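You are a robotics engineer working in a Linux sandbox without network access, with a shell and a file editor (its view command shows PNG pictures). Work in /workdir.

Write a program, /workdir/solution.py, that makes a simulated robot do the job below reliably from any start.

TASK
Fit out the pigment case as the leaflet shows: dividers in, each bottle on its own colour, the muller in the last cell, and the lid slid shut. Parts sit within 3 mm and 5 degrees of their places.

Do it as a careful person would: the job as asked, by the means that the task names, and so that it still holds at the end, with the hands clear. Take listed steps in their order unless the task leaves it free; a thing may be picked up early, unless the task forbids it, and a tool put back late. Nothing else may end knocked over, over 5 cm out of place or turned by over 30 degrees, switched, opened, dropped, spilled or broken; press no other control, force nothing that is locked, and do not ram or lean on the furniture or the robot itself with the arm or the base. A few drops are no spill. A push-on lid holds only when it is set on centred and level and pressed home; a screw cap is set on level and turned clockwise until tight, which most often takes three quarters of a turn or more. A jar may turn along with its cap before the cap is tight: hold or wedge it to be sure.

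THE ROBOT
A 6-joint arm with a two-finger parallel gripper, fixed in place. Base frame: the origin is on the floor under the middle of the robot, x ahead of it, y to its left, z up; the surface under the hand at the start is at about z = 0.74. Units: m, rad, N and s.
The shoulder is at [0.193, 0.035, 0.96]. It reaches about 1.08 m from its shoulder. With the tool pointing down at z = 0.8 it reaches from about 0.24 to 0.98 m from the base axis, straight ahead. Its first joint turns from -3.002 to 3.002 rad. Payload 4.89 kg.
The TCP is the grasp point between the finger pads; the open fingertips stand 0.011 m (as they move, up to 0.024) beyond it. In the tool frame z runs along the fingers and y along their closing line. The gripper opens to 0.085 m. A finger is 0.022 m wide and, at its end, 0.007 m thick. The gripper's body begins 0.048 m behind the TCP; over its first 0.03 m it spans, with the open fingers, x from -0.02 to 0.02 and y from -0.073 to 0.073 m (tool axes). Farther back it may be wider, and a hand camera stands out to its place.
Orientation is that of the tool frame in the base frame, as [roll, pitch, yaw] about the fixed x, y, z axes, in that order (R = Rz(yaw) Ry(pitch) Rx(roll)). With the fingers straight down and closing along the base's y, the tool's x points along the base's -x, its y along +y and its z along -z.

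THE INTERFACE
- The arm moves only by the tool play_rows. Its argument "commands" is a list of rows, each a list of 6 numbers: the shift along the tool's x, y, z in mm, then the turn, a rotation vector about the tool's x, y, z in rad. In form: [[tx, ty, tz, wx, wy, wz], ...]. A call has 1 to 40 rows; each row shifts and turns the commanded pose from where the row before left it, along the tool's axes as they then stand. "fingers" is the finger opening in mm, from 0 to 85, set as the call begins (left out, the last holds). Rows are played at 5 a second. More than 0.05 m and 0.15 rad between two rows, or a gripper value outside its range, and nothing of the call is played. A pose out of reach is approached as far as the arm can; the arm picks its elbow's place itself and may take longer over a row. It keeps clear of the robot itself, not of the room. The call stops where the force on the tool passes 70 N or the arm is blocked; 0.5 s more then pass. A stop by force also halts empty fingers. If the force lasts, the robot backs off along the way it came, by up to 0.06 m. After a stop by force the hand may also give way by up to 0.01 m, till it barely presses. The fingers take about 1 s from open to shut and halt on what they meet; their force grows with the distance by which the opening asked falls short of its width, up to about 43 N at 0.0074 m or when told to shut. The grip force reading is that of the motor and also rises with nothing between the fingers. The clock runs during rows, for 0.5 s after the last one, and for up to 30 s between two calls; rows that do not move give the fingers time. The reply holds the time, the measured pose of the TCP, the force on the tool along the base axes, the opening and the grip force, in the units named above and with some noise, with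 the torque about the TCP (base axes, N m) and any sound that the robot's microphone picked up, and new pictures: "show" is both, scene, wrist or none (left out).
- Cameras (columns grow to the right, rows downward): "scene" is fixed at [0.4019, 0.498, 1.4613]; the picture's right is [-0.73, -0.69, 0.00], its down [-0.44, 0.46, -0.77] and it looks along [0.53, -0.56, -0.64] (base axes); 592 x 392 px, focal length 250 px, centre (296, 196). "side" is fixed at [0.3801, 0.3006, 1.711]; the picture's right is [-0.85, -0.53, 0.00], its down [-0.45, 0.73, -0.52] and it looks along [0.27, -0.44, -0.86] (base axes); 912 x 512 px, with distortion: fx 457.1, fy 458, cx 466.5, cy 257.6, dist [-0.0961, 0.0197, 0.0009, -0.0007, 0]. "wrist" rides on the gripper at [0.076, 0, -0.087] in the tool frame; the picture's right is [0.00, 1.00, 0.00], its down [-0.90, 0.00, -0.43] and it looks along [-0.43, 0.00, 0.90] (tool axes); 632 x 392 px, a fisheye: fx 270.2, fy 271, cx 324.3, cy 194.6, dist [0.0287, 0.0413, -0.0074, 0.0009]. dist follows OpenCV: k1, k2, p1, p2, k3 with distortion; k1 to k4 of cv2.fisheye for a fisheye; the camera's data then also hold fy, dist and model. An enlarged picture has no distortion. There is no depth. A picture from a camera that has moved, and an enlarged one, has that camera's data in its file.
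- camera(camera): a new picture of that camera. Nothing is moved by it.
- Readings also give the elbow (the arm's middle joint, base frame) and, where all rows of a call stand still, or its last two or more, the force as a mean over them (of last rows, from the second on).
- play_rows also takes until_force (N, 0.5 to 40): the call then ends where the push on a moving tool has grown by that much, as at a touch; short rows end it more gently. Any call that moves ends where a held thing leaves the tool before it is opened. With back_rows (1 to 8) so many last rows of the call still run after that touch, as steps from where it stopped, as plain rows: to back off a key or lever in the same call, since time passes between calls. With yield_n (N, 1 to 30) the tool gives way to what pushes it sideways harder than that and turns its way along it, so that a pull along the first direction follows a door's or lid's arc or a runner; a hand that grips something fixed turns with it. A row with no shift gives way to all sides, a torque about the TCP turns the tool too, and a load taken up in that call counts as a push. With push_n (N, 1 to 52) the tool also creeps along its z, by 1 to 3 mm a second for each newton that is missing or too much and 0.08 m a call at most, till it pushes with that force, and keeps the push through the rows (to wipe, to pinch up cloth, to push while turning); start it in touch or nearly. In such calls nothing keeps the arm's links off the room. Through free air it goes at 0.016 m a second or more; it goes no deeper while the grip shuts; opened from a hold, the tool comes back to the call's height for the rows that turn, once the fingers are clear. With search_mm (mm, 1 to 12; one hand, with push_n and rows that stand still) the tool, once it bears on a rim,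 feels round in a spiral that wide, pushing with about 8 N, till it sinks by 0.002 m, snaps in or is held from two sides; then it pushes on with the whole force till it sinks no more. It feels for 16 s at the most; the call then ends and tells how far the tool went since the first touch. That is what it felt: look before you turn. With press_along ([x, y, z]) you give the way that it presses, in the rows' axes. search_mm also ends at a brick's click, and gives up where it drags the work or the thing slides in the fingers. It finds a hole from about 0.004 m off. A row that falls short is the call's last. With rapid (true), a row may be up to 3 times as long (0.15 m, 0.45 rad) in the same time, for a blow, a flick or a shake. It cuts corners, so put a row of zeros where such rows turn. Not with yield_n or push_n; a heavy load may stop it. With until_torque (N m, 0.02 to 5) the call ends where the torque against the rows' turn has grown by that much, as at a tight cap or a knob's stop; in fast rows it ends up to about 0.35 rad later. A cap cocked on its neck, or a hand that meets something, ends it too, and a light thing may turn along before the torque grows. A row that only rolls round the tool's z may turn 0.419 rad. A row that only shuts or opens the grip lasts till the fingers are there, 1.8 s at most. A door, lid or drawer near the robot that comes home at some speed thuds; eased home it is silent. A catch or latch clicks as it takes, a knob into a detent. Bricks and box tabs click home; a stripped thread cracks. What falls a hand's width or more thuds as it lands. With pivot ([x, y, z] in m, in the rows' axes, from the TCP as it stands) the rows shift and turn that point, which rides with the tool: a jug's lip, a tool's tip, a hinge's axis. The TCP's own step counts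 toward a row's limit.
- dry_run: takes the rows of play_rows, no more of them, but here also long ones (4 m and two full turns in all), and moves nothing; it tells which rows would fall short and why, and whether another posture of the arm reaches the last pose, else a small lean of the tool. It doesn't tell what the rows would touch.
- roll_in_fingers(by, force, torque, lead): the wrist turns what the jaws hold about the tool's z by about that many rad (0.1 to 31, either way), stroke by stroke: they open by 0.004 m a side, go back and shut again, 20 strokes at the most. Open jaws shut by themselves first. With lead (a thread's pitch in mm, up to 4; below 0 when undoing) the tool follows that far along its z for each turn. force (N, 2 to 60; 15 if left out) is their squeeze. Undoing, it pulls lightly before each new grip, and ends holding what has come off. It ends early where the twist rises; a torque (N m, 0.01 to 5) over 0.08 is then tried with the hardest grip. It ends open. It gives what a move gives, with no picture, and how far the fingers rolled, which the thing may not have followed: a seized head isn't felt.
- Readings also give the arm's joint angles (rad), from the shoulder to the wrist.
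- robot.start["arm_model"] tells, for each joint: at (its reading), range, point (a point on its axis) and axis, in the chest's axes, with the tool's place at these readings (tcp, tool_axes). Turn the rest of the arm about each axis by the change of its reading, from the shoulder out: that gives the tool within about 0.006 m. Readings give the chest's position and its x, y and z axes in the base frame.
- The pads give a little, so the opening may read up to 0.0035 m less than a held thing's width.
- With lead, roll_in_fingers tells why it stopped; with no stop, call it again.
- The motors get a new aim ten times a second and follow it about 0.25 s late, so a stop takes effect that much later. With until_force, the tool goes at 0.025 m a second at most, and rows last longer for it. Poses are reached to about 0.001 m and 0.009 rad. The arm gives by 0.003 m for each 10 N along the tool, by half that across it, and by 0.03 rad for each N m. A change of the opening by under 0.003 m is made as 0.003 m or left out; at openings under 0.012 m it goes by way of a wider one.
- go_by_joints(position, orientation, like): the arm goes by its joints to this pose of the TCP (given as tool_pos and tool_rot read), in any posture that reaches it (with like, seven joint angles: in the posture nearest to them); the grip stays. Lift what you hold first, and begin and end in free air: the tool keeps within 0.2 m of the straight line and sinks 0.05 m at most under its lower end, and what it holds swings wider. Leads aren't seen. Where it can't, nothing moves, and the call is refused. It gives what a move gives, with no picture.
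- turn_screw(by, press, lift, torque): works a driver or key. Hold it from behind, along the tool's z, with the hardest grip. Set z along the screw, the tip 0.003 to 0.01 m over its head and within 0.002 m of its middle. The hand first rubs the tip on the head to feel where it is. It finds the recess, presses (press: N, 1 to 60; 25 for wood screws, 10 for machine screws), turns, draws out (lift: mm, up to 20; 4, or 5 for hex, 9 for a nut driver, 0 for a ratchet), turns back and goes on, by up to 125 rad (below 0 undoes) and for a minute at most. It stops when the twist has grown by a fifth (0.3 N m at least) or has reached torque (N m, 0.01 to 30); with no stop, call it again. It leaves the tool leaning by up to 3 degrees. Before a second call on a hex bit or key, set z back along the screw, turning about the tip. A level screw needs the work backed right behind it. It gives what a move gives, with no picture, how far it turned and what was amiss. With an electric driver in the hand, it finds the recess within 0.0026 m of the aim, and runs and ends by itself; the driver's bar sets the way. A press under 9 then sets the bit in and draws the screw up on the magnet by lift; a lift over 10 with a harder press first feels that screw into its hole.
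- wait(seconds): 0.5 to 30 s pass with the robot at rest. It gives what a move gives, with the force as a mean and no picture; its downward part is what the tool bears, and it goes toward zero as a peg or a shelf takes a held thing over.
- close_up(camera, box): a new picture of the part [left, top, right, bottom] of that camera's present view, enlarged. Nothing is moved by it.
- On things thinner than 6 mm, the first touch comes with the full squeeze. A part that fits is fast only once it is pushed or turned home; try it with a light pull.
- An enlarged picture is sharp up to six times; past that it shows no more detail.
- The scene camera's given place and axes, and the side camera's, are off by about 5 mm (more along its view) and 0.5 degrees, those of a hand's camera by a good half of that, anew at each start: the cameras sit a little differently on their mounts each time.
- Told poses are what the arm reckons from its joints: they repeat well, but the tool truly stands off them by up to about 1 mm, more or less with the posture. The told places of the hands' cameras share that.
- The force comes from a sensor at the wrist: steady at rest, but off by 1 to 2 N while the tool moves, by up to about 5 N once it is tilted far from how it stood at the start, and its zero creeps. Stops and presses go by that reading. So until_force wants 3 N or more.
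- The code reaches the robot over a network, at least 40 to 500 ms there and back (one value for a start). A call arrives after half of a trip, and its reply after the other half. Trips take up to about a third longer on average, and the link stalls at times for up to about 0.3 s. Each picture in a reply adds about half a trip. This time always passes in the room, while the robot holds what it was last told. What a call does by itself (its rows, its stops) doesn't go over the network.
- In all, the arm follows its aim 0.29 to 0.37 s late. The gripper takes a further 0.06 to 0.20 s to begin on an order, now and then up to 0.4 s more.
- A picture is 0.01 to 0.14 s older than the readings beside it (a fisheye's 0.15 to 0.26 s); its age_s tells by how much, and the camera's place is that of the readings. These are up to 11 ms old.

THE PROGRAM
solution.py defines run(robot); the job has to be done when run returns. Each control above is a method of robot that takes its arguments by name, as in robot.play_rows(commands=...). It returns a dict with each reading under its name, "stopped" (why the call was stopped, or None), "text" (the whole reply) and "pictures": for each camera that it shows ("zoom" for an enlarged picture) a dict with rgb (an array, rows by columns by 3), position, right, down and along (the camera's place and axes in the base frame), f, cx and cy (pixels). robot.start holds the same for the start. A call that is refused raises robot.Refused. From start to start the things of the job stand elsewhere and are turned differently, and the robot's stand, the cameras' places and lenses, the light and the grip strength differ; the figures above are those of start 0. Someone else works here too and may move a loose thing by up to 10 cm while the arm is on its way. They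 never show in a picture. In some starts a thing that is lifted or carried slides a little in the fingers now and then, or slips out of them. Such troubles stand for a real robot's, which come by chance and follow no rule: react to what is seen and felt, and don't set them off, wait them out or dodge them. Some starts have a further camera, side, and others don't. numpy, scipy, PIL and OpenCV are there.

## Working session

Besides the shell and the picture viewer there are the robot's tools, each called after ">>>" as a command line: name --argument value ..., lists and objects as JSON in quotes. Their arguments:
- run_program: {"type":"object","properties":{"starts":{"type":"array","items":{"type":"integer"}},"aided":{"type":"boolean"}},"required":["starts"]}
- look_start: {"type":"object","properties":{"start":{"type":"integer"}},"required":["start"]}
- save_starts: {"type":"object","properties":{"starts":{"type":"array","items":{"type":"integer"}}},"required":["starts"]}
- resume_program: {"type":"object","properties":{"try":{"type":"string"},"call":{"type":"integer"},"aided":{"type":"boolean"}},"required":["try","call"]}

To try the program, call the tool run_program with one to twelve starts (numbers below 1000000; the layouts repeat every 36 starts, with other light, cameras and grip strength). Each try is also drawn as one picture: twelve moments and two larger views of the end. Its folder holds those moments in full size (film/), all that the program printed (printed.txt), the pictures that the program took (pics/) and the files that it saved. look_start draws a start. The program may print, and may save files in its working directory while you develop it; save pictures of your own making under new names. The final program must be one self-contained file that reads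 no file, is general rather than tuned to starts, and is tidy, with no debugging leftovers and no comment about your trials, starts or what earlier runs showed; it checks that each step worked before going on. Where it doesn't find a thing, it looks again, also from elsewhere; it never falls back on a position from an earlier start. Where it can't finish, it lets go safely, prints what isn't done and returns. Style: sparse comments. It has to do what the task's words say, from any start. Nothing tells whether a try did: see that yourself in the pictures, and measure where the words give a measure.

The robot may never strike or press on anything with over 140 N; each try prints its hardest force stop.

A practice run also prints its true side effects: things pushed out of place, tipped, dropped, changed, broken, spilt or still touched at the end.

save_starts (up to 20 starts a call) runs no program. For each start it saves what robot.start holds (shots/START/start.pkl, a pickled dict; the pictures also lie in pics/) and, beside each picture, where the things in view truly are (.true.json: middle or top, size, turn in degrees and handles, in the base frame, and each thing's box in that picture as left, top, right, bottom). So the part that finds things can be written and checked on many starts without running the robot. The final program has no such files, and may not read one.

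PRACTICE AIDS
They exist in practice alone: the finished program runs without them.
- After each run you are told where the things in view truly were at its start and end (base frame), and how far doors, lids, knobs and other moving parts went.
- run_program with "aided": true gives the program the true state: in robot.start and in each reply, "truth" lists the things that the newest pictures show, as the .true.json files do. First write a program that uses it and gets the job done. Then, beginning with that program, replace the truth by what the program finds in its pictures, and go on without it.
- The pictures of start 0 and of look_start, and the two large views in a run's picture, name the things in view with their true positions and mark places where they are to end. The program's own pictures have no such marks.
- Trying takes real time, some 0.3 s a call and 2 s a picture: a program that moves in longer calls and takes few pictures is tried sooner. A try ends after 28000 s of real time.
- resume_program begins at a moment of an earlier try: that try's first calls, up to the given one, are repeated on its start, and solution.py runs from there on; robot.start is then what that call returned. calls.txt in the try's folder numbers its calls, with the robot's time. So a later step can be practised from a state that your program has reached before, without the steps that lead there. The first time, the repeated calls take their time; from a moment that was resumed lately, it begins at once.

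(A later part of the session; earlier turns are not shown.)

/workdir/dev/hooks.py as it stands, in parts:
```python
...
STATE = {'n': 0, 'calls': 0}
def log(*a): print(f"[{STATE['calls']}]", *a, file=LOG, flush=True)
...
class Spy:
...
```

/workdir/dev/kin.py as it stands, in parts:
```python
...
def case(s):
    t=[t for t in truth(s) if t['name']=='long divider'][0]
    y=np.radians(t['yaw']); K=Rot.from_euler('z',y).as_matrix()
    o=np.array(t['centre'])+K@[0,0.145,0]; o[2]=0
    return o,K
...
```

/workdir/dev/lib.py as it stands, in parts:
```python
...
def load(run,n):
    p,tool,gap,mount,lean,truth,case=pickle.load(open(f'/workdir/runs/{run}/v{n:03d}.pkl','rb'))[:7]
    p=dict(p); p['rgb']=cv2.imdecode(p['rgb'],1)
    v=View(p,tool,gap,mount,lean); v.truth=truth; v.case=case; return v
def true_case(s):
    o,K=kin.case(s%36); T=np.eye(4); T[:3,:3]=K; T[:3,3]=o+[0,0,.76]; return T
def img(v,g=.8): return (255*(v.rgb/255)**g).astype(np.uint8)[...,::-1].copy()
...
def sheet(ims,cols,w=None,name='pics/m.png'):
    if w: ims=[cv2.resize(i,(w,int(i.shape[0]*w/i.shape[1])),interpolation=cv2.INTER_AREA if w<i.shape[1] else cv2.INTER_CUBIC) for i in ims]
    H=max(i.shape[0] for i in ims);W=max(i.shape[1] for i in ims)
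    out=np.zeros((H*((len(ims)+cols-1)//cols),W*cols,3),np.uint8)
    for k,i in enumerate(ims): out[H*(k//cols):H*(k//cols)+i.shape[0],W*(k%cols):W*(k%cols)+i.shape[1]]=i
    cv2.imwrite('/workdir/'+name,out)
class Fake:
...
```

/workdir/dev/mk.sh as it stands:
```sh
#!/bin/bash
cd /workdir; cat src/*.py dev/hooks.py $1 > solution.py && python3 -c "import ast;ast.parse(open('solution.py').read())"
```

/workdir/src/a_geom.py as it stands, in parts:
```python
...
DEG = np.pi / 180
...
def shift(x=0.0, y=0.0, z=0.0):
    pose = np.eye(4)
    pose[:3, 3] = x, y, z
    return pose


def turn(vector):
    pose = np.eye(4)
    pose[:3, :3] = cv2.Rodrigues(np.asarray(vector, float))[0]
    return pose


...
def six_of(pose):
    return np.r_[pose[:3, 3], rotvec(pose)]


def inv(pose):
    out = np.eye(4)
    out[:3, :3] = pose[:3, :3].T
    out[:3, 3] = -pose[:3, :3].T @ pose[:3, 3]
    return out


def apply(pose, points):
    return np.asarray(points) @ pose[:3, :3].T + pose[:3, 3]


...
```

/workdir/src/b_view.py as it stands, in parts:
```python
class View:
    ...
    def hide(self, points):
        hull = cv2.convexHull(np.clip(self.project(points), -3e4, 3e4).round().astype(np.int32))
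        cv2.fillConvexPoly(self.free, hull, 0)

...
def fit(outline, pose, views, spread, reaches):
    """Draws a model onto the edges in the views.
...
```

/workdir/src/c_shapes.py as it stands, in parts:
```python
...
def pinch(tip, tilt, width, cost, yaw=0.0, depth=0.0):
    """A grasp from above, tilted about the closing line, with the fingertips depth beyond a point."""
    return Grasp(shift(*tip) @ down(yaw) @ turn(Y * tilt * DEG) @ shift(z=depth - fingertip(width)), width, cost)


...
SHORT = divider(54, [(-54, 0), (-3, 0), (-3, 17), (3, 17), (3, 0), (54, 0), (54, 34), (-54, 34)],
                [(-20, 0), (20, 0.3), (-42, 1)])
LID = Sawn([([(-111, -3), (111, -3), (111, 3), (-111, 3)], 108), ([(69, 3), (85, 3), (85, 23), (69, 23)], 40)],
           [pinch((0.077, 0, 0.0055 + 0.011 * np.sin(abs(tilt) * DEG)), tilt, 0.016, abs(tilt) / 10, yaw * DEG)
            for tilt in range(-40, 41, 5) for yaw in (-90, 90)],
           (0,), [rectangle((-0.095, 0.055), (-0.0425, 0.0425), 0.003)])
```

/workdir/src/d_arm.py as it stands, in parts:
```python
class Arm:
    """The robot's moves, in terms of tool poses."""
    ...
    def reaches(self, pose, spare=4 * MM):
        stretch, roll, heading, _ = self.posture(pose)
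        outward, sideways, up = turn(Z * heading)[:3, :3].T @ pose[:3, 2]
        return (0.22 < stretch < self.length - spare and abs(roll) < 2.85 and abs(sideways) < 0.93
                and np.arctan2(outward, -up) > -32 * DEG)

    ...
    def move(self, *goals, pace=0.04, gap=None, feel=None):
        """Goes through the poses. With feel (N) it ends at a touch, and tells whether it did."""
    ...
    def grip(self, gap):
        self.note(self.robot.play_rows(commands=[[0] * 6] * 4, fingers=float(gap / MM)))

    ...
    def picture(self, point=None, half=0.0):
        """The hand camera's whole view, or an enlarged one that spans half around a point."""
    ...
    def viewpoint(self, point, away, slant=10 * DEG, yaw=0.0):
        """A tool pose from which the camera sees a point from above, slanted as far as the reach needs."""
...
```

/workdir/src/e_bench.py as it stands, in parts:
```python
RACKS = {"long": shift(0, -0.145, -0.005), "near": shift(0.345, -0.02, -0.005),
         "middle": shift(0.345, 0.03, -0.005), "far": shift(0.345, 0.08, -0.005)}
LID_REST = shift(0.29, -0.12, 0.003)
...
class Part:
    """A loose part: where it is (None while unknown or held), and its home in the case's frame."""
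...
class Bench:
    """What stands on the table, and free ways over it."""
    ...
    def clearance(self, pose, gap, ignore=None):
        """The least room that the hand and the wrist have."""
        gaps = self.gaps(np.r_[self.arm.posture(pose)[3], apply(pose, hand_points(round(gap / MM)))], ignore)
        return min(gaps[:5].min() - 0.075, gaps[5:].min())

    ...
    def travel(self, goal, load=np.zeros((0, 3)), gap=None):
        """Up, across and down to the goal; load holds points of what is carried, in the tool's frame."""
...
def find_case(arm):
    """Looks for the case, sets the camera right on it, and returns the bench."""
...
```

```bash
cd /workdir && cat > dev/e4.py <<'EOF'
def rel(bench,pose): return six_of(inv(bench.case)@pose)*1000
def tr(n):
    log('TRUTH',[(t['centre'],t['yaw'],t['tilt']) for t in STATE['truth'] if n in t['name']])
def run(robot):
    arm=Arm(Spy(robot)); bench=find_case(arm); K=bench.case
    for r in ('near','middle'):
        q=Part(r,SHORT,None); q.pose=K@RACKS[r]; bench.parts.append(q)
    p=K@RACKS['far']
    for z in (.034,.030,.026):
        G=shift(0,0,.031)@turn(X*18*DEG)@pinch((-.044,0,z-.031),35,.005,0).pose
        log('z',z,'clear',bench.clearance(p@G,.022),arm.reaches(p@G,.001))
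        bench.travel(p@G@shift(z=-.04),gap=0.022)
        v=arm.picture(apply(p,SHORT.middle),0.1)
        s,sh=fit(SHORT.outline,p,[v],[.005,.001,.001,.03,.005,.01],(3,1.5,1)); log('seen',six_of(inv(p)@s)*1000,sh)
        log(arm.move(p@G,feel=5)); arm.grip(0); log('gap',arm.gap,arm.force)
        v=arm.picture(apply(p,SHORT.middle),0.1); tr('short')
        for k in range(5):
            t=arm.move(shift(z=.003)@arm.aim,feel=10)
        v=arm.picture(apply(p,SHORT.middle),0.1); tr('short')
        arm.move(p@G,feel=6)
        arm.grip(.022); arm.move(p@G@shift(z=-.04))
        v=arm.picture(apply(p,SHORT.middle),0.1); tr('short')
        if z==.034: break
EOF
dev/mk.sh dev/e4.py
```

```text
(no output)
```

>>> run_program --starts '[2]' --aided true

```text
start 2: the program ran to its end; ended at 61 s after 33 calls; force stops 0; side effects: none; picture: runs/012_start2/film.png
truly, at the start (base frame, m): long divider middle [0.704, -0.27, 0.772], turned -90.0 degrees; short divider middle [0.929, -0.615, 0.772], turned -90.0 degrees; short divider middle [0.879, -0.615, 0.772], turned -90.0 degrees; short divider middle [0.829, -0.615, 0.772], turned -90.0 degrees; ultramarine bottle middle [0.636, -0.313, 0.771], turned 102.0 degrees; malachite bottle middle [0.733, -0.094, 0.778], turned -77.0 degrees; yellow ochre bottle middle [0.608, -0.14, 0.761], turned 87.0 degrees; cinnabar bottle middle [0.642, 0.117, 0.771], turned 73.0 degrees; vine black bottle middle [0.924, 0.093, 0.778], turned 152.0 degrees; chalk white bottle middle [0.766, 0.092, 0.778], turned 110.0 degrees; violet earth bottle middle [0.954, -0.024, 0.778], turned 104.0 degrees; stone muller middle [0.845, 0.051, 0.778], turned 111.0 degrees; sliding lid middle [0.729, -0.56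, 0.773], turned -90.0 degrees; pigment case middle [0.849, -0.27, 0.79], turned -90.0 degrees
truly, at the end (base frame, m): long divider middle [0.704, -0.27, 0.772], turned -90.0 degrees; short divider middle [0.929, -0.614, 0.772], turned -91.0 degrees; short divider middle [0.879, -0.615, 0.772], turned -90.0 degrees; short divider middle [0.829, -0.615, 0.772], turned -90.0 degrees; ultramarine bottle middle [0.636, -0.313, 0.771], turned 102.0 degrees; malachite bottle middle [0.733, -0.094, 0.778], turned -77.0 degrees; yellow ochre bottle middle [0.608, -0.14, 0.761], turned 87.0 degrees; cinnabar bottle middle [0.642, 0.117, 0.771], turned 73.0 degrees; vine black bottle middle [0.924, 0.093, 0.778], turned 152.0 degrees; chalk white bottle middle [0.766, 0.092, 0.778], turned 110.0 degrees; violet earth bottle middle [0.954, -0.024, 0.778], turned 104.0 degrees; stone muller middle [0.845, 0.051, 0.778], turned 111.0 degrees; sliding lid middle [0.729, -0.56, 0.773], turned -90.0 degrees; pigment case work board middle [0.809, -0.3, 0.752], turned -90.0 degrees; pigment case leaflet middle [1.069, -0.3, 0.873], turned -90.0 degrees; pigment case middle [0.849, -0.27, 0.79], turned -90.0 degrees
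```

```bash
cd /workdir && sed -n '20,$p' runs/012_start2/log.txt | cut -c1-190; python3 -c "
exec(open('dev/lib.py').read())
sheet([img(load('012_start2',n),.8) for n in (10,11,12,13)],4,470)
"
```

```text
[18] z 0.034 clear 0.018333613785972175 True
[19]    . play_rows 19 {'fingers': 22.0} [0.911, -0.5342, 0.838] F [-1.57, -0.1, 0.25] T [-0.05, -0.23, 0.11] g 0.0224 0.0 
[20] view 10
[20] seen [-0.21  0.67 -0.44 14.12 -0.24  0.87] 0.744132936000824
[21]    . play_rows 7 {'until_force': 5} [0.9216, -0.5576, 0.8074] F [-1.21, -0.18, 0.28] T [-0.02, -0.23, 0.12] g 0.0224 0.0 
[21] False
[22]    . play_rows 4 {'fingers': 0.0} [0.9212, -0.5576, 0.8075] F [-2.45, -0.19, 0.42] T [-0.08, -0.1, 0.14] g 0.0055 23.2 
[22] gap 0.0055 [-2.45 -0.19  0.42]
[23] view 11
[23] TRUTH [([0.929, -0.615, 0.772], -91.0, 3), ([0.879, -0.615, 0.772], -90.0, 0), ([0.829, -0.615, 0.772], -90.0, 0)]
[24]    . play_rows 3 {'until_force': 10} [0.9214, -0.5574, 0.8098] F [-3.25, -0.41, -0.4] T [-0.02, -0.13, 0.11] g 0.0051 22.6 
[25]    . play_rows 3 {'until_force': 10} [0.9212, -0.5574, 0.8128] F [-2.39, 0.46, -0.73] T [-0.1, -0.2, 0.09] g 0.0051 22.5 
[26]    . play_rows 3 {'until_force': 10} [0.9219, -0.557, 0.8159] F [-2.25, -0.25, -0.9] T [-0.12, -0.24, 0.1] g 0.0051 22.9 
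[27]    . play_rows 3 {'until_force': 10} [0.9219, -0.557, 0.8191] F [-1.54, -0.52, -0.59] T [-0.01, -0.27, 0.13] g 0.0051 22.6 
[28]    . play_rows 3 {'until_force': 10} [0.9218, -0.557, 0.822] F [-1.73, -0.53, -0.38] T [0.01, -0.29, 0.14] g 0.0051 22.3 
[29] view 12
[29] TRUTH [([0.929, -0.613, 0.783], -91.0, 2), ([0.879, -0.615, 0.772], -90.0, 0), ([0.829, -0.615, 0.772], -90.0, 0)]
[30]    . play_rows 7 {'until_force': 6} [0.9217, -0.5569, 0.8097] F [-2.67, 0.02, 4.67] T [0.01, -0.18, 0.14] g 0.0051 22.2 
[31]    . play_rows 4 {'fingers': 22.0} [0.9217, -0.5569, 0.8098] F [-1.32, -0.45, 0.63] T [0.04, -0.2, 0.14] g 0.022 0.1 
[32]    . play_rows 8 {} [0.9119, -0.534, 0.8379] F [-1.66, -0.3, -0.05] T [-0.01, -0.25, 0.09] g 0.022 0.1 
[33] view 13
[33] TRUTH [([0.929, -0.614, 0.772], -91.0, 0), ([0.879, -0.615, 0.772], -90.0, 0), ([0.829, -0.615, 0.772], -90.0, 0)]
```

```bash
cd /workdir && sed -i 's/for z in (.034,.030,.026):/for z in (.030,.024):/; /if z==.034: break/d' dev/e4.py && sed -i 's/for k in range(5):/for k in range(6):/' dev/e4.py && dev/mk.sh dev/e4.py
```

```text
(no output)
```

>>> run_program --starts '[2]' --aided true

```text
start 2: the program ran to its end; ended at 84 s after 50 calls; force stops 0; side effects: none; picture: runs/013_start2/film.png
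truly, at the start (base frame, m): long divider middle [0.704, -0.27, 0.772], turned -90.0 degrees; short divider middle [0.929, -0.615, 0.772], turned -90.0 degrees; short divider middle [0.879, -0.615, 0.772], turned -90.0 degrees; short divider middle [0.829, -0.615, 0.772], turned -90.0 degrees; ultramarine bottle middle [0.636, -0.313, 0.771], turned 102.0 degrees; malachite bottle middle [0.733, -0.094, 0.778], turned -77.0 degrees; yellow ochre bottle middle [0.608, -0.14, 0.761], turned 87.0 degrees; cinnabar bottle middle [0.642, 0.117, 0.771], turned 73.0 degrees; vine black bottle middle [0.924, 0.093, 0.778], turned 152.0 degrees; chalk white bottle middle [0.766, 0.092, 0.778], turned 110.0 degrees; violet earth bottle middle [0.954, -0.024, 0.778], turned 104.0 degrees; stone muller middle [0.845, 0.051, 0.778], turned 111.0 degrees; sliding lid middle [0.729, -0.56, 0.773], turned -90.0 degrees; pigment case middle [0.849, -0.27, 0.79], turned -90.0 degrees
truly, at the end (base frame, m): long divider middle [0.706, -0.27, 0.772], turned -90.0 degrees; short divider middle [0.933, -0.613, 0.772], turned -90.0 degrees; short divider middle [0.882, -0.615, 0.772], turned -90.0 degrees; short divider middle [0.832, -0.615, 0.772], turned -90.0 degrees; ultramarine bottle middle [0.637, -0.313, 0.771], turned 102.0 degrees; malachite bottle middle [0.734, -0.094, 0.778], turned -77.0 degrees; yellow ochre bottle middle [0.608, -0.14, 0.761], turned 87.0 degrees; cinnabar bottle middle [0.642, 0.117, 0.771], turned 73.0 degrees; vine black bottle middle [0.924, 0.094, 0.778], turned 152.0 degrees; chalk white bottle middle [0.766, 0.092, 0.778], turned 111.0 degrees; violet earth bottle middle [0.955, -0.023, 0.778], turned 104.0 degrees; stone muller middle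 [0.845, 0.051, 0.778], turned 111.0 degrees; sliding lid middle [0.732, -0.56, 0.773], turned -90.0 degrees; pigment case work board middle [0.811, -0.3, 0.752], turned -90.0 degrees; pigment case leaflet middle [1.069, -0.3, 0.873], turned -90.0 degrees; pigment case middle [0.851, -0.27, 0.79], turned -90.0 degrees
```

```bash
cd /workdir && sed -n '20,$p' runs/013_start2/log.txt | cut -c1-150; python3 -c "
exec(open('dev/lib.py').read())
sheet([img(load('012_start2',12),.8)]+[img(load('013_start2',n),.8) for n in (12,15,16)],4,400)
"
```

```text
[18] z 0.03 clear 0.015293608870730268 True
[19]    . play_rows 19 {'fingers': 22.0} [0.9129, -0.5343, 0.8356] F [-1.55, -0.21, 0.36] T [0.02, -0.25, 0.17] g 0.0224 0.0 
[20] view 10
[20] seen [-0.38  0.49 -0.55 11.4   0.25  1.37] 0.7122653722763062
[21]    . play_rows 8 {'until_force': 5} [0.9225, -0.5571, 0.8044] F [-1.2, 0.06, 0.77] T [0.0, -0.16, 0.08] g 0.0224 0.0 
[21] False
[22]    . play_rows 4 {'fingers': 0.0} [0.9219, -0.558, 0.8043] F [-3.83, 0.61, 1.14] T [-0.06, 0.02, 0.14] g 0.0068 24.2 
[22] gap 0.0068 [-3.83  0.61  1.14]
[23] view 11
[23] TRUTH [([0.929, -0.615, 0.772], -91.0, 3), ([0.879, -0.615, 0.772], -90.0, 0), ([0.829, -0.615, 0.772], -90.0, 0)]
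[24]    . play_rows 3 {'until_force': 10} [0.9216, -0.5581, 0.8047] F [-5.39, -0.37, -2.11] T [-0.03, 0.06, 0.15] g 0.0065 23.8 
[25]    . play_rows 3 {'until_force': 10} [0.9217, -0.5583, 0.8083] F [-5.26, -0.5, -1.84] T [-0.11, -0.01, 0.11] g 0.0061 23.1 
[26]    . play_rows 3 {'until_force': 10} [0.9231, -0.5576, 0.8124] F [-3.69, -0.6, -1.82] T [-0.11, -0.1, 0.07] g 0.0055 23.0 
[27]    . play_rows 3 {'until_force': 10} [0.9229, -0.5574, 0.8156] F [-2.05, -0.25, -0.47] T [-0.03, -0.23, 0.11] g 0.0051 22.4 
[28]    . play_rows 3 {'until_force': 10} [0.9228, -0.5574, 0.8187] F [-1.93, -0.54, -0.54] T [0.0, -0.22, 0.11] g 0.0051 22.1 
[29]    . play_rows 3 {'until_force': 10} [0.9238, -0.5572, 0.8215] F [-1.55, -0.61, -0.47] T [-0.02, -0.26, 0.13] g 0.0051 22.6 
[30] view 12
[30] TRUTH [([0.93, -0.613, 0.782], -91.0, 2), ([0.879, -0.615, 0.772], -90.0, 0), ([0.829, -0.615, 0.772], -90.0, 0)]
[31]    . play_rows 7 {'until_force': 6} [0.9236, -0.5568, 0.8103] F [-2.2, -0.4, 1.2] T [0.02, -0.29, 0.19] g 0.0047 21.2 ['stopped in row 6: the for
[32]    . play_rows 4 {'fingers': 22.0} [0.9236, -0.5568, 0.8104] F [-1.92, -0.4, 0.3] T [-0.01, -0.28, 0.18] g 0.022 0.1 
[33]    . play_rows 7 {} [0.9132, -0.5341, 0.8344] F [-1.67, -0.16, -0.18] T [-0.04, -0.28, 0.12] g 0.022 0.1 
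[34] view 13
[34] TRUTH [([0.929, -0.613, 0.772], -90.0, 0), ([0.879, -0.615, 0.772], -90.0, 0), ([0.829, -0.615, 0.772], -90.0, 0)]
[34] z 0.024 clear 0.010170342728016087 True
[35]    . play_rows 14 {'fingers': 22.0} [0.9154, -0.5344, 0.8288] F [-1.96, -0.16, -0.21] T [-0.05, -0.3, 0.17] g 0.022 0.0 
[36] view 14
[36] seen [-1.81  0.64 -0.41 14.77  0.21 -3.74] 0.725792407989502
[37]    . play_rows 7 {'until_force': 5} [0.9252, -0.5574, 0.7975] F [-1.77, -0.19, 0.41] T [-0.03, -0.23, 0.12] g 0.022 0.1 
[37] False
[38]    . play_rows 4 {'fingers': 0.0} [0.9229, -0.5577, 0.7976] F [-7.77, 1.4, 0.27] T [-0.12, 0.21, 0.35] g 0.0065 24.2 
[38] gap 0.0065 [-7.77  1.4   0.27]
[39] view 15
[39] TRUTH [([0.93, -0.613, 0.772], -90.0, 10), ([0.882, -0.615, 0.772], -90.0, 0), ([0.832, -0.615, 0.772], -90.0, 0)]
[40]    . play_rows 3 {'until_force': 10} [0.923, -0.5579, 0.7981] F [-7.59, 1.18, -3.36] T [0.03, 0.22, 0.31] g 0.0065 24.2 
[41]    . play_rows 3 {'until_force': 10} [0.9232, -0.5578, 0.8] F [-5.98, -0.43, -5.39] T [-0.02, 0.18, 0.31] g 0.0065 23.7 
[42]    . play_rows 3 {'until_force': 10} [0.9228, -0.5587, 0.8043] F [-2.94, -3.5, -4.17] T [0.03, 0.13, 0.24] g 0.0065 23.5 
[43]    . play_rows 3 {'until_force': 10} [0.923, -0.5589, 0.8063] F [-4.84, -3.32, -4.59] T [0.02, 0.16, 0.2] g 0.0065 23.6 
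[44]    . play_rows 3 {'until_force': 10} [0.9227, -0.5595, 0.8097] F [-3.68, -5.32, -4.3] T [-0.01, 0.06, 0.19] g 0.0065 23.2 
[45]    . play_rows 3 {'until_force': 10} [0.9225, -0.5597, 0.8121] F [-2.82, -5.97, -4.18] T [-0.07, 0.08, 0.14] g 0.0061 23.5 
[46] view 16
[46] TRUTH [([0.93, -0.615, 0.779], -90.0, 14), ([0.882, -0.615, 0.772], -90.0, 0), ([0.832, -0.615, 0.772], -90.0, 0)]
[47]    . play_rows 7 {'until_force': 6} [0.9221, -0.5598, 0.8129] F [-0.5, -1.5, 0.0] T [-0.05, 0.01, 0.15] g 0.0061 22.7 ['stopped in row 3: the for
[48]    . play_rows 4 {'fingers': 22.0} [0.9231, -0.5594, 0.8131] F [-1.57, -0.4, -0.21] T [-0.03, -0.26, 0.14] g 0.022 0.0 
[49]    . play_rows 7 {} [0.9127, -0.537, 0.8292] F [-1.45, -0.52, 0.04] T [0.06, -0.23, 0.13] g 0.022 0.0 
[50] view 17
[50] TRUTH [([0.933, -0.613, 0.772], -90.0, 0), ([0.882, -0.615, 0.772], -90.0, 0), ([0.832, -0.615, 0.772], -90.0, 0)]
```

View /workdir/pics/m.png

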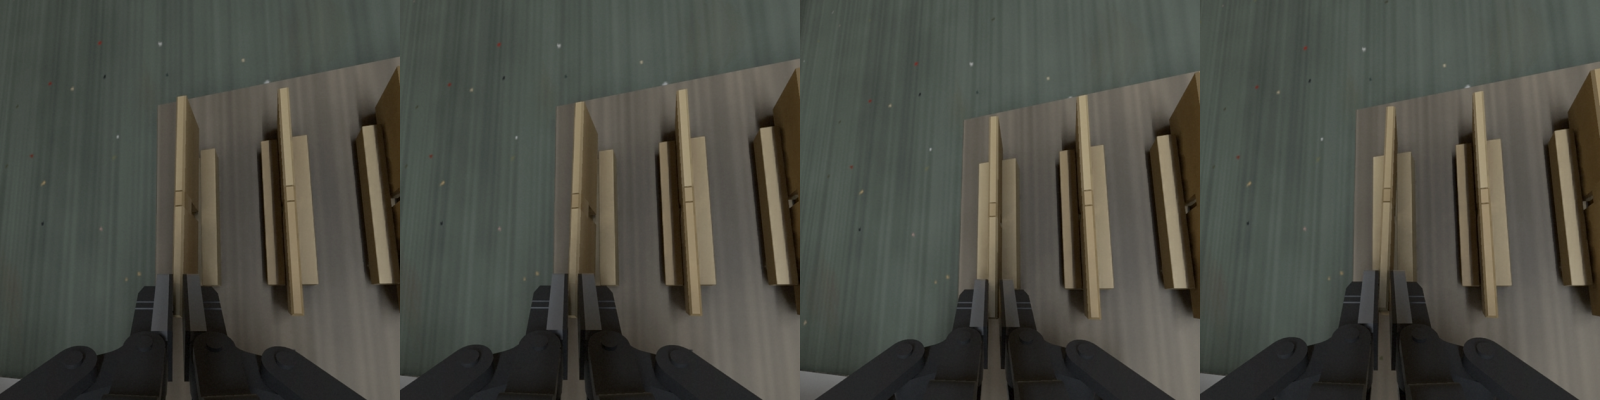

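```bash
cd /workdir && python3 -c "
exec(open('dev/lib.py').read())
for r,n in (('012',11),('012',12),('013',12),('013',16)):
    v=load(r+'_start2',n); t=[t for t in v.truth if 'short' in t['name']][0]; print(t)
    p=v.case@RACKS['far']; p0=shift(z=t['centre'][2]-.772)@p
    s,sh=fit(SHORT.outline,p0,[v],[.003,.003,.003,.1,.1,.05],(6,4,3,1.5,1)); print(six_of(inv(p)@s)*1000,sh)
"
```

```text
{'name': 'short divider', 'centre': [0.929, -0.615, 0.772], 'size': [0.108, 0.005, 0.034], 'yaw': -91.0, 'tilt': 3, 'foot_top_z': [0.755, 0.789]}
[  1.15   2.41  -2.2   92.04 -48.19 -23.45] 0.8468927145004272
{'name': 'short divider', 'centre': [0.929, -0.613, 0.783], 'size': [0.108, 0.005, 0.034], 'yaw': -91.0, 'tilt': 2, 'foot_top_z': [0.765, 0.801]}
[ -0.37   1.73   8.97  50.58   0.4  -20.4 ] 0.9209721684455872
{'name': 'short divider', 'centre': [0.93, -0.613, 0.782], 'size': [0.108, 0.005, 0.034], 'yaw': -91.0, 'tilt': 2, 'foot_top_z': [0.763, 0.801]}
[ -1.83   2.49   7.06  17.54  12.2  -25.85] 0.8713915348052979
{'name': 'short divider', 'centre': [0.93, -0.615, 0.779], 'size': [0.108, 0.005, 0.034], 'yaw': -90.0, 'tilt': 14, 'foot_top_z': [0.754, 0.804]}
[ -0.73   4.6    5.85 179.7   57.66   2.77] 0.6080864071846008
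```

```bash
cd /workdir && cat > dev/t5.py <<'EOF'
exec(open('dev/lib.py').read())
for s in (2,14,38,29):
    K=true_case(s); arm=Arm(Fake(s)); b=Bench(arm,K); out=f'{s} {K[:2,3]*1000} {arm.base*1000}'
    for slide in (0,.02,.04,.06,.07,.08):
        r=None
        for roll in range(0,30):
            ok=[t for t in range(0,66,5) if arm.reaches(p:=K@RACKS['far']@shift(-slide,0,.005)@turn(X*roll*DEG)@pinch((-.046,0,.021),t,.005,0).pose,.002) and arm.reaches(shift(z=.013)@p,.002) and b.clearance(p,.02)>.001]
            if ok: r=(roll,ok[0]);break
        out+=f' {r}'
    print(out)
EOF
python3 dev/t5.py; python3 -c "
exec(open('dev/lib.py').read())
sheet([img(load('011_start4',19),.8)[0:160,260:620],img(load('011_start4',10),.8)[220:440,80:600]],1,1300)
"
```

```text
2 [ 849. -270.] [ 60.   0. 960.] (15, 35) (11, 40) (8, 40) (5, 45) (4, 40) (4, 35)
14 [ 849. -270.] [ 59.9  -0.1 959.9] (15, 35) (11, 40) (8, 40) (5, 45) (4, 40) (4, 35)
38 [ 849. -270.] [ 59.9   0.  960. ] (15, 35) (11, 40) (8, 40) (5, 45) (4, 40) (4, 35)
29 [899. -70.] [ 59.8   0.  960.1] (6, 40) (5, 40) (4, 35) (2, 45) (2, 40) (2, 35)
```

View /workdir/pics/m.png

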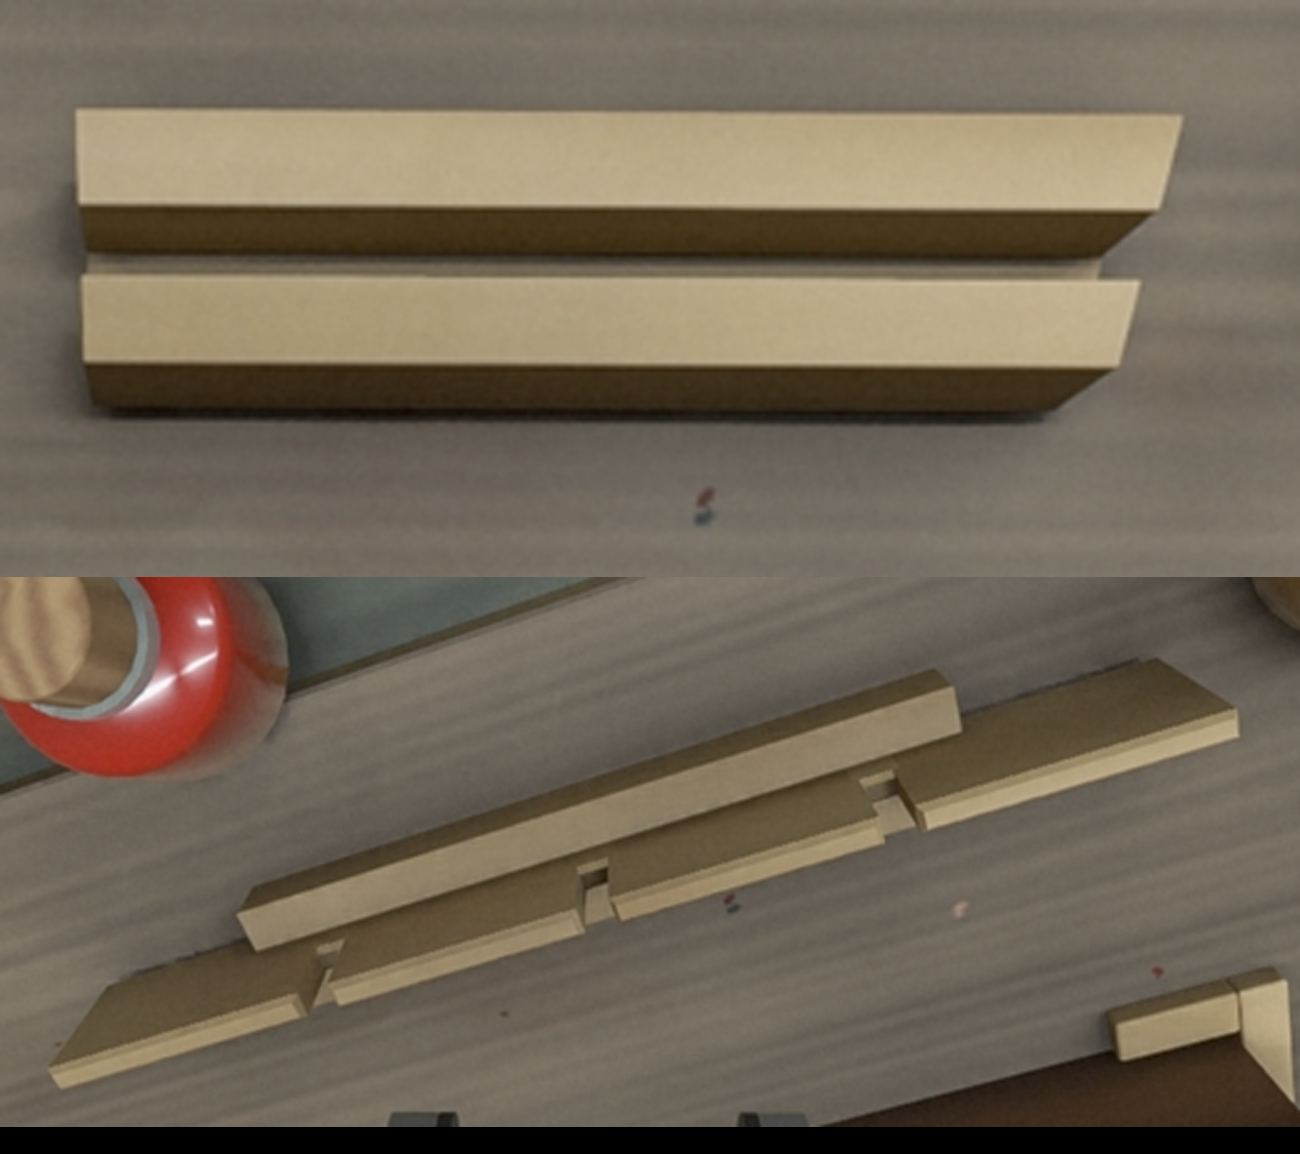

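```bash
cd /workdir && cat > dev/e5.py <<'EOF'
def rel(bench,pose): return six_of(inv(bench.case)@pose)*1000
def tr(n):
    log('TRUTH',[(t['centre'],t['yaw'],t['tilt'],t['foot_top_z']) for t in STATE['truth'] if n in t['name']])
def run(robot):
    arm=Arm(Spy(robot)); bench=find_case(arm); K=bench.case
    shape=LID; p0=K@LID_REST; home=shift(.0035,0,.06)
    bench.travel(arm.viewpoint(p0[:3,3],0.24,20*DEG),gap=0.04)
    v=arm.picture(p0[:3,3],0.15)
    p,sh=fit(shape.outline,p0,[v],[.01,.01,.001,.005,.005,.05],(6,3,1.5,1)); log('seen',six_of(inv(p0)@p)*1000,sh)
    G=pinch((0.077, 0, 0.0055),0,.016,0,-90*DEG).pose
    bench.travel(p@G@shift(z=-.04),gap=0.034)
    v=arm.picture(p[:3,3]+K[:3,0]*.03,0.2)
    p,sh=fit(shape.outline,p,[v],[.005,.005,.001,.005,.005,.02],(3,1.5,1)); log('seen',six_of(inv(p0)@p)*1000,sh)
    log(arm.move(p@G,feel=5)); arm.grip(0); log('gap',arm.gap,arm.force)
    held=inv(arm.pose)@p
    arm.move(shift(z=.03)@arm.aim,pace=.01)
    bench.travel(K@shift(.226,0,.02)@home@inv(held),apply(held,shape.skin))
    for k in range(3):
        V=[arm.picture(apply(arm.pose@held,[-.11,0,0]),0.1),arm.picture(apply(arm.pose@held,[.03,0,0]),0.12)]
        p,sh=fit(shape.outline,arm.pose@held,V,[.003,.003,.003,.02,.02,.01],(3,1.5,1,.6)); log('held',six_of(inv(held)@inv(arm.pose)@p)*1000,sh,six_of(G@inv(arm.pose)@p)*1000)
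        held=inv(arm.pose)@p
        V[0].hide(apply(p,shape.skin))
        c,sh=fit(rim_outline,K,V[:1],[.001,.001,.001,.002,.002,.003],(3,1.5,1)); log('case',rel(bench,c),sh,'nose',six_of(inv(c@home)@p@shift(-.111))*1000); tr('lid')
        goal=K@shift(.226)@home@inv(held)
        if k<2: arm.move(shift(z=.003)@goal@turn([.012,.012,.012])); arm.move(goal); log('err',six_of(inv(goal)@arm.pose)*1000)
    for x in (.215,.2,.15,.1,.05,.01,-.005):
        t=arm.move(K@shift(x)@home@inv(held),feel=5,pace=.02); log('touch',t,rel(bench,arm.pose@held),arm.force,arm.torque)
        if t: break
    arm.picture(apply(arm.pose@held,[-.11,0,0]),0.1); tr('lid')
    if x<.1:
        arm.grip(.03); arm.move(shift(z=.06)@arm.aim); bench.travel(arm.viewpoint(K[:3,3],0.28)); v=arm.picture(apply(K,Z*.06),.14); tr('lid')
        p,sh=fit(shape.outline,K@home,[v],[.005,.002,.002,.002,.002,.01],(3,1.5,1)); log('closed',rel(bench,p),sh)
EOF
dev/mk.sh dev/e5.py
```

```text
(no output)
```

>>> run_program --starts '[4]' --aided true

```text
start 4: the program ran to its end; ended at 101 s after 48 calls; force stops 0; side effects: none; picture: runs/014_start4/film.png
truly, at the start (base frame, m): long divider middle [0.554, -0.17, 0.772], turned -90.0 degrees; short divider middle [0.779, -0.515, 0.772], turned -90.0 degrees; short divider middle [0.729, -0.515, 0.772], turned -90.0 degrees; short divider middle [0.679, -0.515, 0.772], turned -90.0 degrees; ultramarine bottle middle [0.604, 0.012, 0.778], turned -159.0 degrees; malachite bottle middle [0.644, 0.143, 0.778], turned 177.0 degrees; yellow ochre bottle middle [0.538, -0.024, 0.778], turned -4.0 degrees; cinnabar bottle middle [0.488, -0.233, 0.771], turned -135.0 degrees; vine black bottle middle [0.512, 0.103, 0.778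], turned -35.0 degrees; chalk white bottle middle [0.794, 0.194, 0.778], turned 152.0 degrees; violet earth bottle middle [0.759, 0.085, 0.778], turned -90.0 degrees; stone muller middle [0.449, 0.195, 0.757], turned -58.0 degrees; sliding lid middle [0.579, -0.46, 0.773], turned -90.0 degrees
truly, at the end (base frame, m): long divider middle [0.554, -0.17, 0.772], turned -90.0 degrees; short divider middle [0.779, -0.515, 0.772], turned -90.0 degrees; short divider middle [0.729, -0.515, 0.772], turned -90.0 degrees; short divider middle [0.679, -0.515, 0.772], turned -90.0 degrees; ultramarine bottle middle [0.604, 0.012, 0.778], turned -159.0 degrees; malachite bottle middle [0.644, 0.143, 0.778], turned 177.0 degrees; yellow ochre bottle middle [0.538, -0.024, 0.778], turned -4.0 degrees; cinnabar bottle middle [0.488, -0.233, 0.771], turned -135.0 degrees; vine black bottle middle [0.512, 0.103, 0.778], turned -35.0 degrees; chalk white bottle middle [0.794, 0.194, 0.778], turned 152.0 degrees; violet earth bottle middle [0.759, 0.085, 0.778], turned -90.0 degrees; stone muller middle [0.449, 0.195, 0.757], turned -58.0 degrees; sliding lid middle [0.698, -0.172, 0.829], turned -90.0 degrees; pigment case middle [0.699, -0.169, 0.79], turned -90.0 degrees; pigment case work board middle [0.659, -0.2, 0.752], turned -90.0 degrees; pigment case leaflet middle [0.919, -0.2, 0.873], turned -90.0 degrees
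```

```bash
cd /workdir && sed -n '20,$p' runs/014_start4/log.txt | cut -c1-170; python3 -c "
exec(open('dev/lib.py').read())
import os
sheet([img(load('014_start4',n),.7) for n in (10,16,17,18,19) if os.path.exists(f'runs/014_start4/v{n:03d}.pkl')],3,600)
"
```

```text
[19]    . play_rows 28 {'fingers': 40.0} [0.5755, -0.4556, 0.9022] F [-0.28, -0.06, -0.19] T [0.01, -0.03, 0.02] g 0.04 0.1 
[20] view 10
[20] seen [ 0.24 -0.05  0.26  4.35 -0.62 -1.88] 0.9120333790779114
[21]    . play_rows 17 {'fingers': 34.0} [0.5795, -0.5368, 0.833] F [-0.16, -0.1, 0.23] T [-0.02, 0.0, 0.02] g 0.034 0.1 
[22] view 11
[22] seen [ 0.29  0.13 -0.56  0.86  1.84  9.33] 0.6412326693534851
[23]    . play_rows 8 {'until_force': 5} [0.5807, -0.5366, 0.7916] F [-0.39, -0.1, -0.04] T [-0.02, -0.01, 0.02] g 0.034 0.1 
[23] False
[24]    . play_rows 4 {'fingers': 0.0} [0.5807, -0.5366, 0.7916] F [-0.42, 0.01, 0.19] T [-0.1, 0.01, 0.0] g 0.018 39.0 
[24] gap 0.018 [-0.42  0.01  0.19]
[25]    . play_rows 6 {} [0.5806, -0.5366, 0.8219] F [-0.18, -0.09, -1.37] T [-0.05, -0.02, 0.0] g 0.018 39.1 
[26]    . play_rows 18 {} [0.7004, -0.4759, 0.8694] F [-0.22, -0.19, -1.07] T [-0.06, -0.02, 0.03] g 0.018 38.6 
[27] view 12
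[28] view 13
[28] held [-0.15 -0.89  0.5  10.64 -4.94 -0.38] 0.7794923782348633 [-0.28 -0.74  0.64  7.75 -5.12 -4.07]
[28] case [ 0.   -0.22  0.53  0.24  0.39 -1.68] 0.5379310250282288 nose [114.94  -0.07  20.1   11.26  -2.46   2.62]
[28] TRUTH [([0.699, -0.399, 0.851], -90.0, 0, [0.838, 0.864])]
[29]    . play_rows 7 {} [0.7008, -0.4763, 0.8517] F [-0.23, -0.07, -1.2] T [-0.08, -0.03, 0.02] g 0.018 38.9 
[30]    . play_rows 3 {} [0.7009, -0.4764, 0.8486] F [-0.13, -0.01, -0.94] T [-0.1, -0.03, 0.02] g 0.018 39.1 
[30] err [ 0.17 -0.41 -0.19  0.14 -2.48 -0.96]
[31] view 14
[32] view 15
[32] held [ 0.3  -0.11 -0.38 -2.41 -4.31 -1.05] 0.7646998167037964 [ 0.01 -0.85  0.26  5.34 -9.43 -5.14]
[32] case [-0.   -0.25  0.38  0.24  0.11 -0.69] 0.5648148059844971 nose [115.7    0.09  -1.07  -0.16  -4.55   0.58]
[32] TRUTH [([0.699, -0.399, 0.83], -90.0, 0, [0.816, 0.844])]
[33]    . play_rows 3 {} [0.7014, -0.4757, 0.8515] F [0.14, -0.29, -1.05] T [-0.04, 0.03, 0.02] g 0.018 39.2 
[34]    . play_rows 3 {} [0.7017, -0.4759, 0.848] F [0.04, -0.04, -1.02] T [-0.08, 0.0, 0.03] g 0.018 39.1 
[34] err [-0.52 -0.09  0.46  1.4   1.91  4.14]
[35] view 16
[36] view 17
[36] held [-0.2  -0.29  0.21 -3.76  0.51  2.1 ] 0.7324630618095398 [-0.19 -1.13  0.46  1.57 -8.91 -3.06]
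[36] case [ 0.   -0.23  0.34  0.2   0.75 -1.8 ] 0.6203703880310059 nose [114.87   1.17  -0.71  -5.91  -1.67  -0.23]
[36] TRUTH [([0.7, -0.399, 0.83], -90.0, 1, [0.816, 0.844])]
[37]    . play_rows 3 {'until_force': 5} [0.7004, -0.4652, 0.8486] F [-0.1, -0.41, -1.16] T [-0.2, -0.09, -0.01] g 0.018 38.9 
[37] touch False [218.6   -0.66  60.54  -0.71   3.1   -2.04] [-0.1  -0.41 -1.16] [-0.2  -0.09 -0.01]
[38]    . play_rows 7 {'until_force': 5} [0.7008, -0.4497, 0.8482] F [-0.41, -0.56, -1.72] T [-0.07, -0.11, 0.02] g 0.018 39.3 
[38] touch False [203.16  -0.25  59.99  -0.71   1.1   -2.04] [-0.41 -0.56 -1.72] [-0.07 -0.11  0.02]
[39]    . play_rows 9 {'until_force': 5} [0.7006, -0.3998, 0.8486] F [-0.12, -0.48, -1.44] T [-0.1, -0.03, 0.01] g 0.018 38.6 
[39] touch False [153.26  -0.42  60.39  -0.71   1.1   -2.04] [-0.12 -0.48 -1.44] [-0.1  -0.03  0.01]
[40]    . play_rows 9 {'until_force': 5} [0.7006, -0.3503, 0.8489] F [0.02, -0.29, -1.18] T [-0.22, -0.12, -0.05] g 0.018 38.3 
[40] touch False [103.7   -0.39  60.84  -0.71   3.1   -2.04] [ 0.02 -0.29 -1.18] [-0.22 -0.12 -0.05]
[41]    . play_rows 9 {'until_force': 5} [0.7, -0.2999, 0.8487] F [-0.12, -0.2, -1.13] T [-0.05, 0.0, 0.0] g 0.018 39.0 
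[41] touch False [53.24 -0.96 60.8  -0.72  5.1  -2.05] [-0.12 -0.2  -1.13] [-0.05  0.    0.  ]
[42]    . play_rows 8 {'until_force': 5} [0.7001, -0.2596, 0.849] F [-0.16, -0.52, -1.43] T [0.0, -0.08, 0.01] g 0.018 38.5 
[42] touch False [13.   -0.84 60.94 -0.71  3.1  -2.04] [-0.16 -0.52 -1.43] [ 0.   -0.08  0.01]
[43]    . play_rows 7 {'until_force': 5} [0.6998, -0.2495, 0.8493] F [-0.6, -1.6, -0.8] T [-0.03, -0.02, 0.03] g 0.018 38.7 ['stopped in row 6: the force on the tool ']
[43] touch True [ 2.9  -1.14 61.24 -0.71  3.1  -2.04] [-0.6 -1.6 -0.8] [-0.03 -0.02  0.03]
[44] view 18
[44] TRUTH [([0.698, -0.172, 0.83], -90.0, 0, [0.817, 0.843])]
[45]    . play_rows 4 {'fingers': 30.0} [0.6998, -0.2495, 0.8492] F [-0.14, -0.47, -0.33] T [0.03, -0.02, 0.01] g 0.03 0.0 
[46]    . play_rows 8 {} [0.7, -0.2495, 0.9097] F [-0.14, -0.06, -0.27] T [0.01, -0.01, 0.01] g 0.03 0.1 
[47]    . play_rows 9 {} [0.7253, -0.1761, 0.9495] F [-0.16, -0.2, -0.08] T [0.04, -0.03, 0.0] g 0.03 0.1 
[48] view 19
[48] TRUTH [([0.698, -0.172, 0.829], -90.0, 0, [0.816, 0.842])]
[48] closed [ 3.41  0.1  57.82 -0.56  0.6  -0.76] 0.6861129999160767
```

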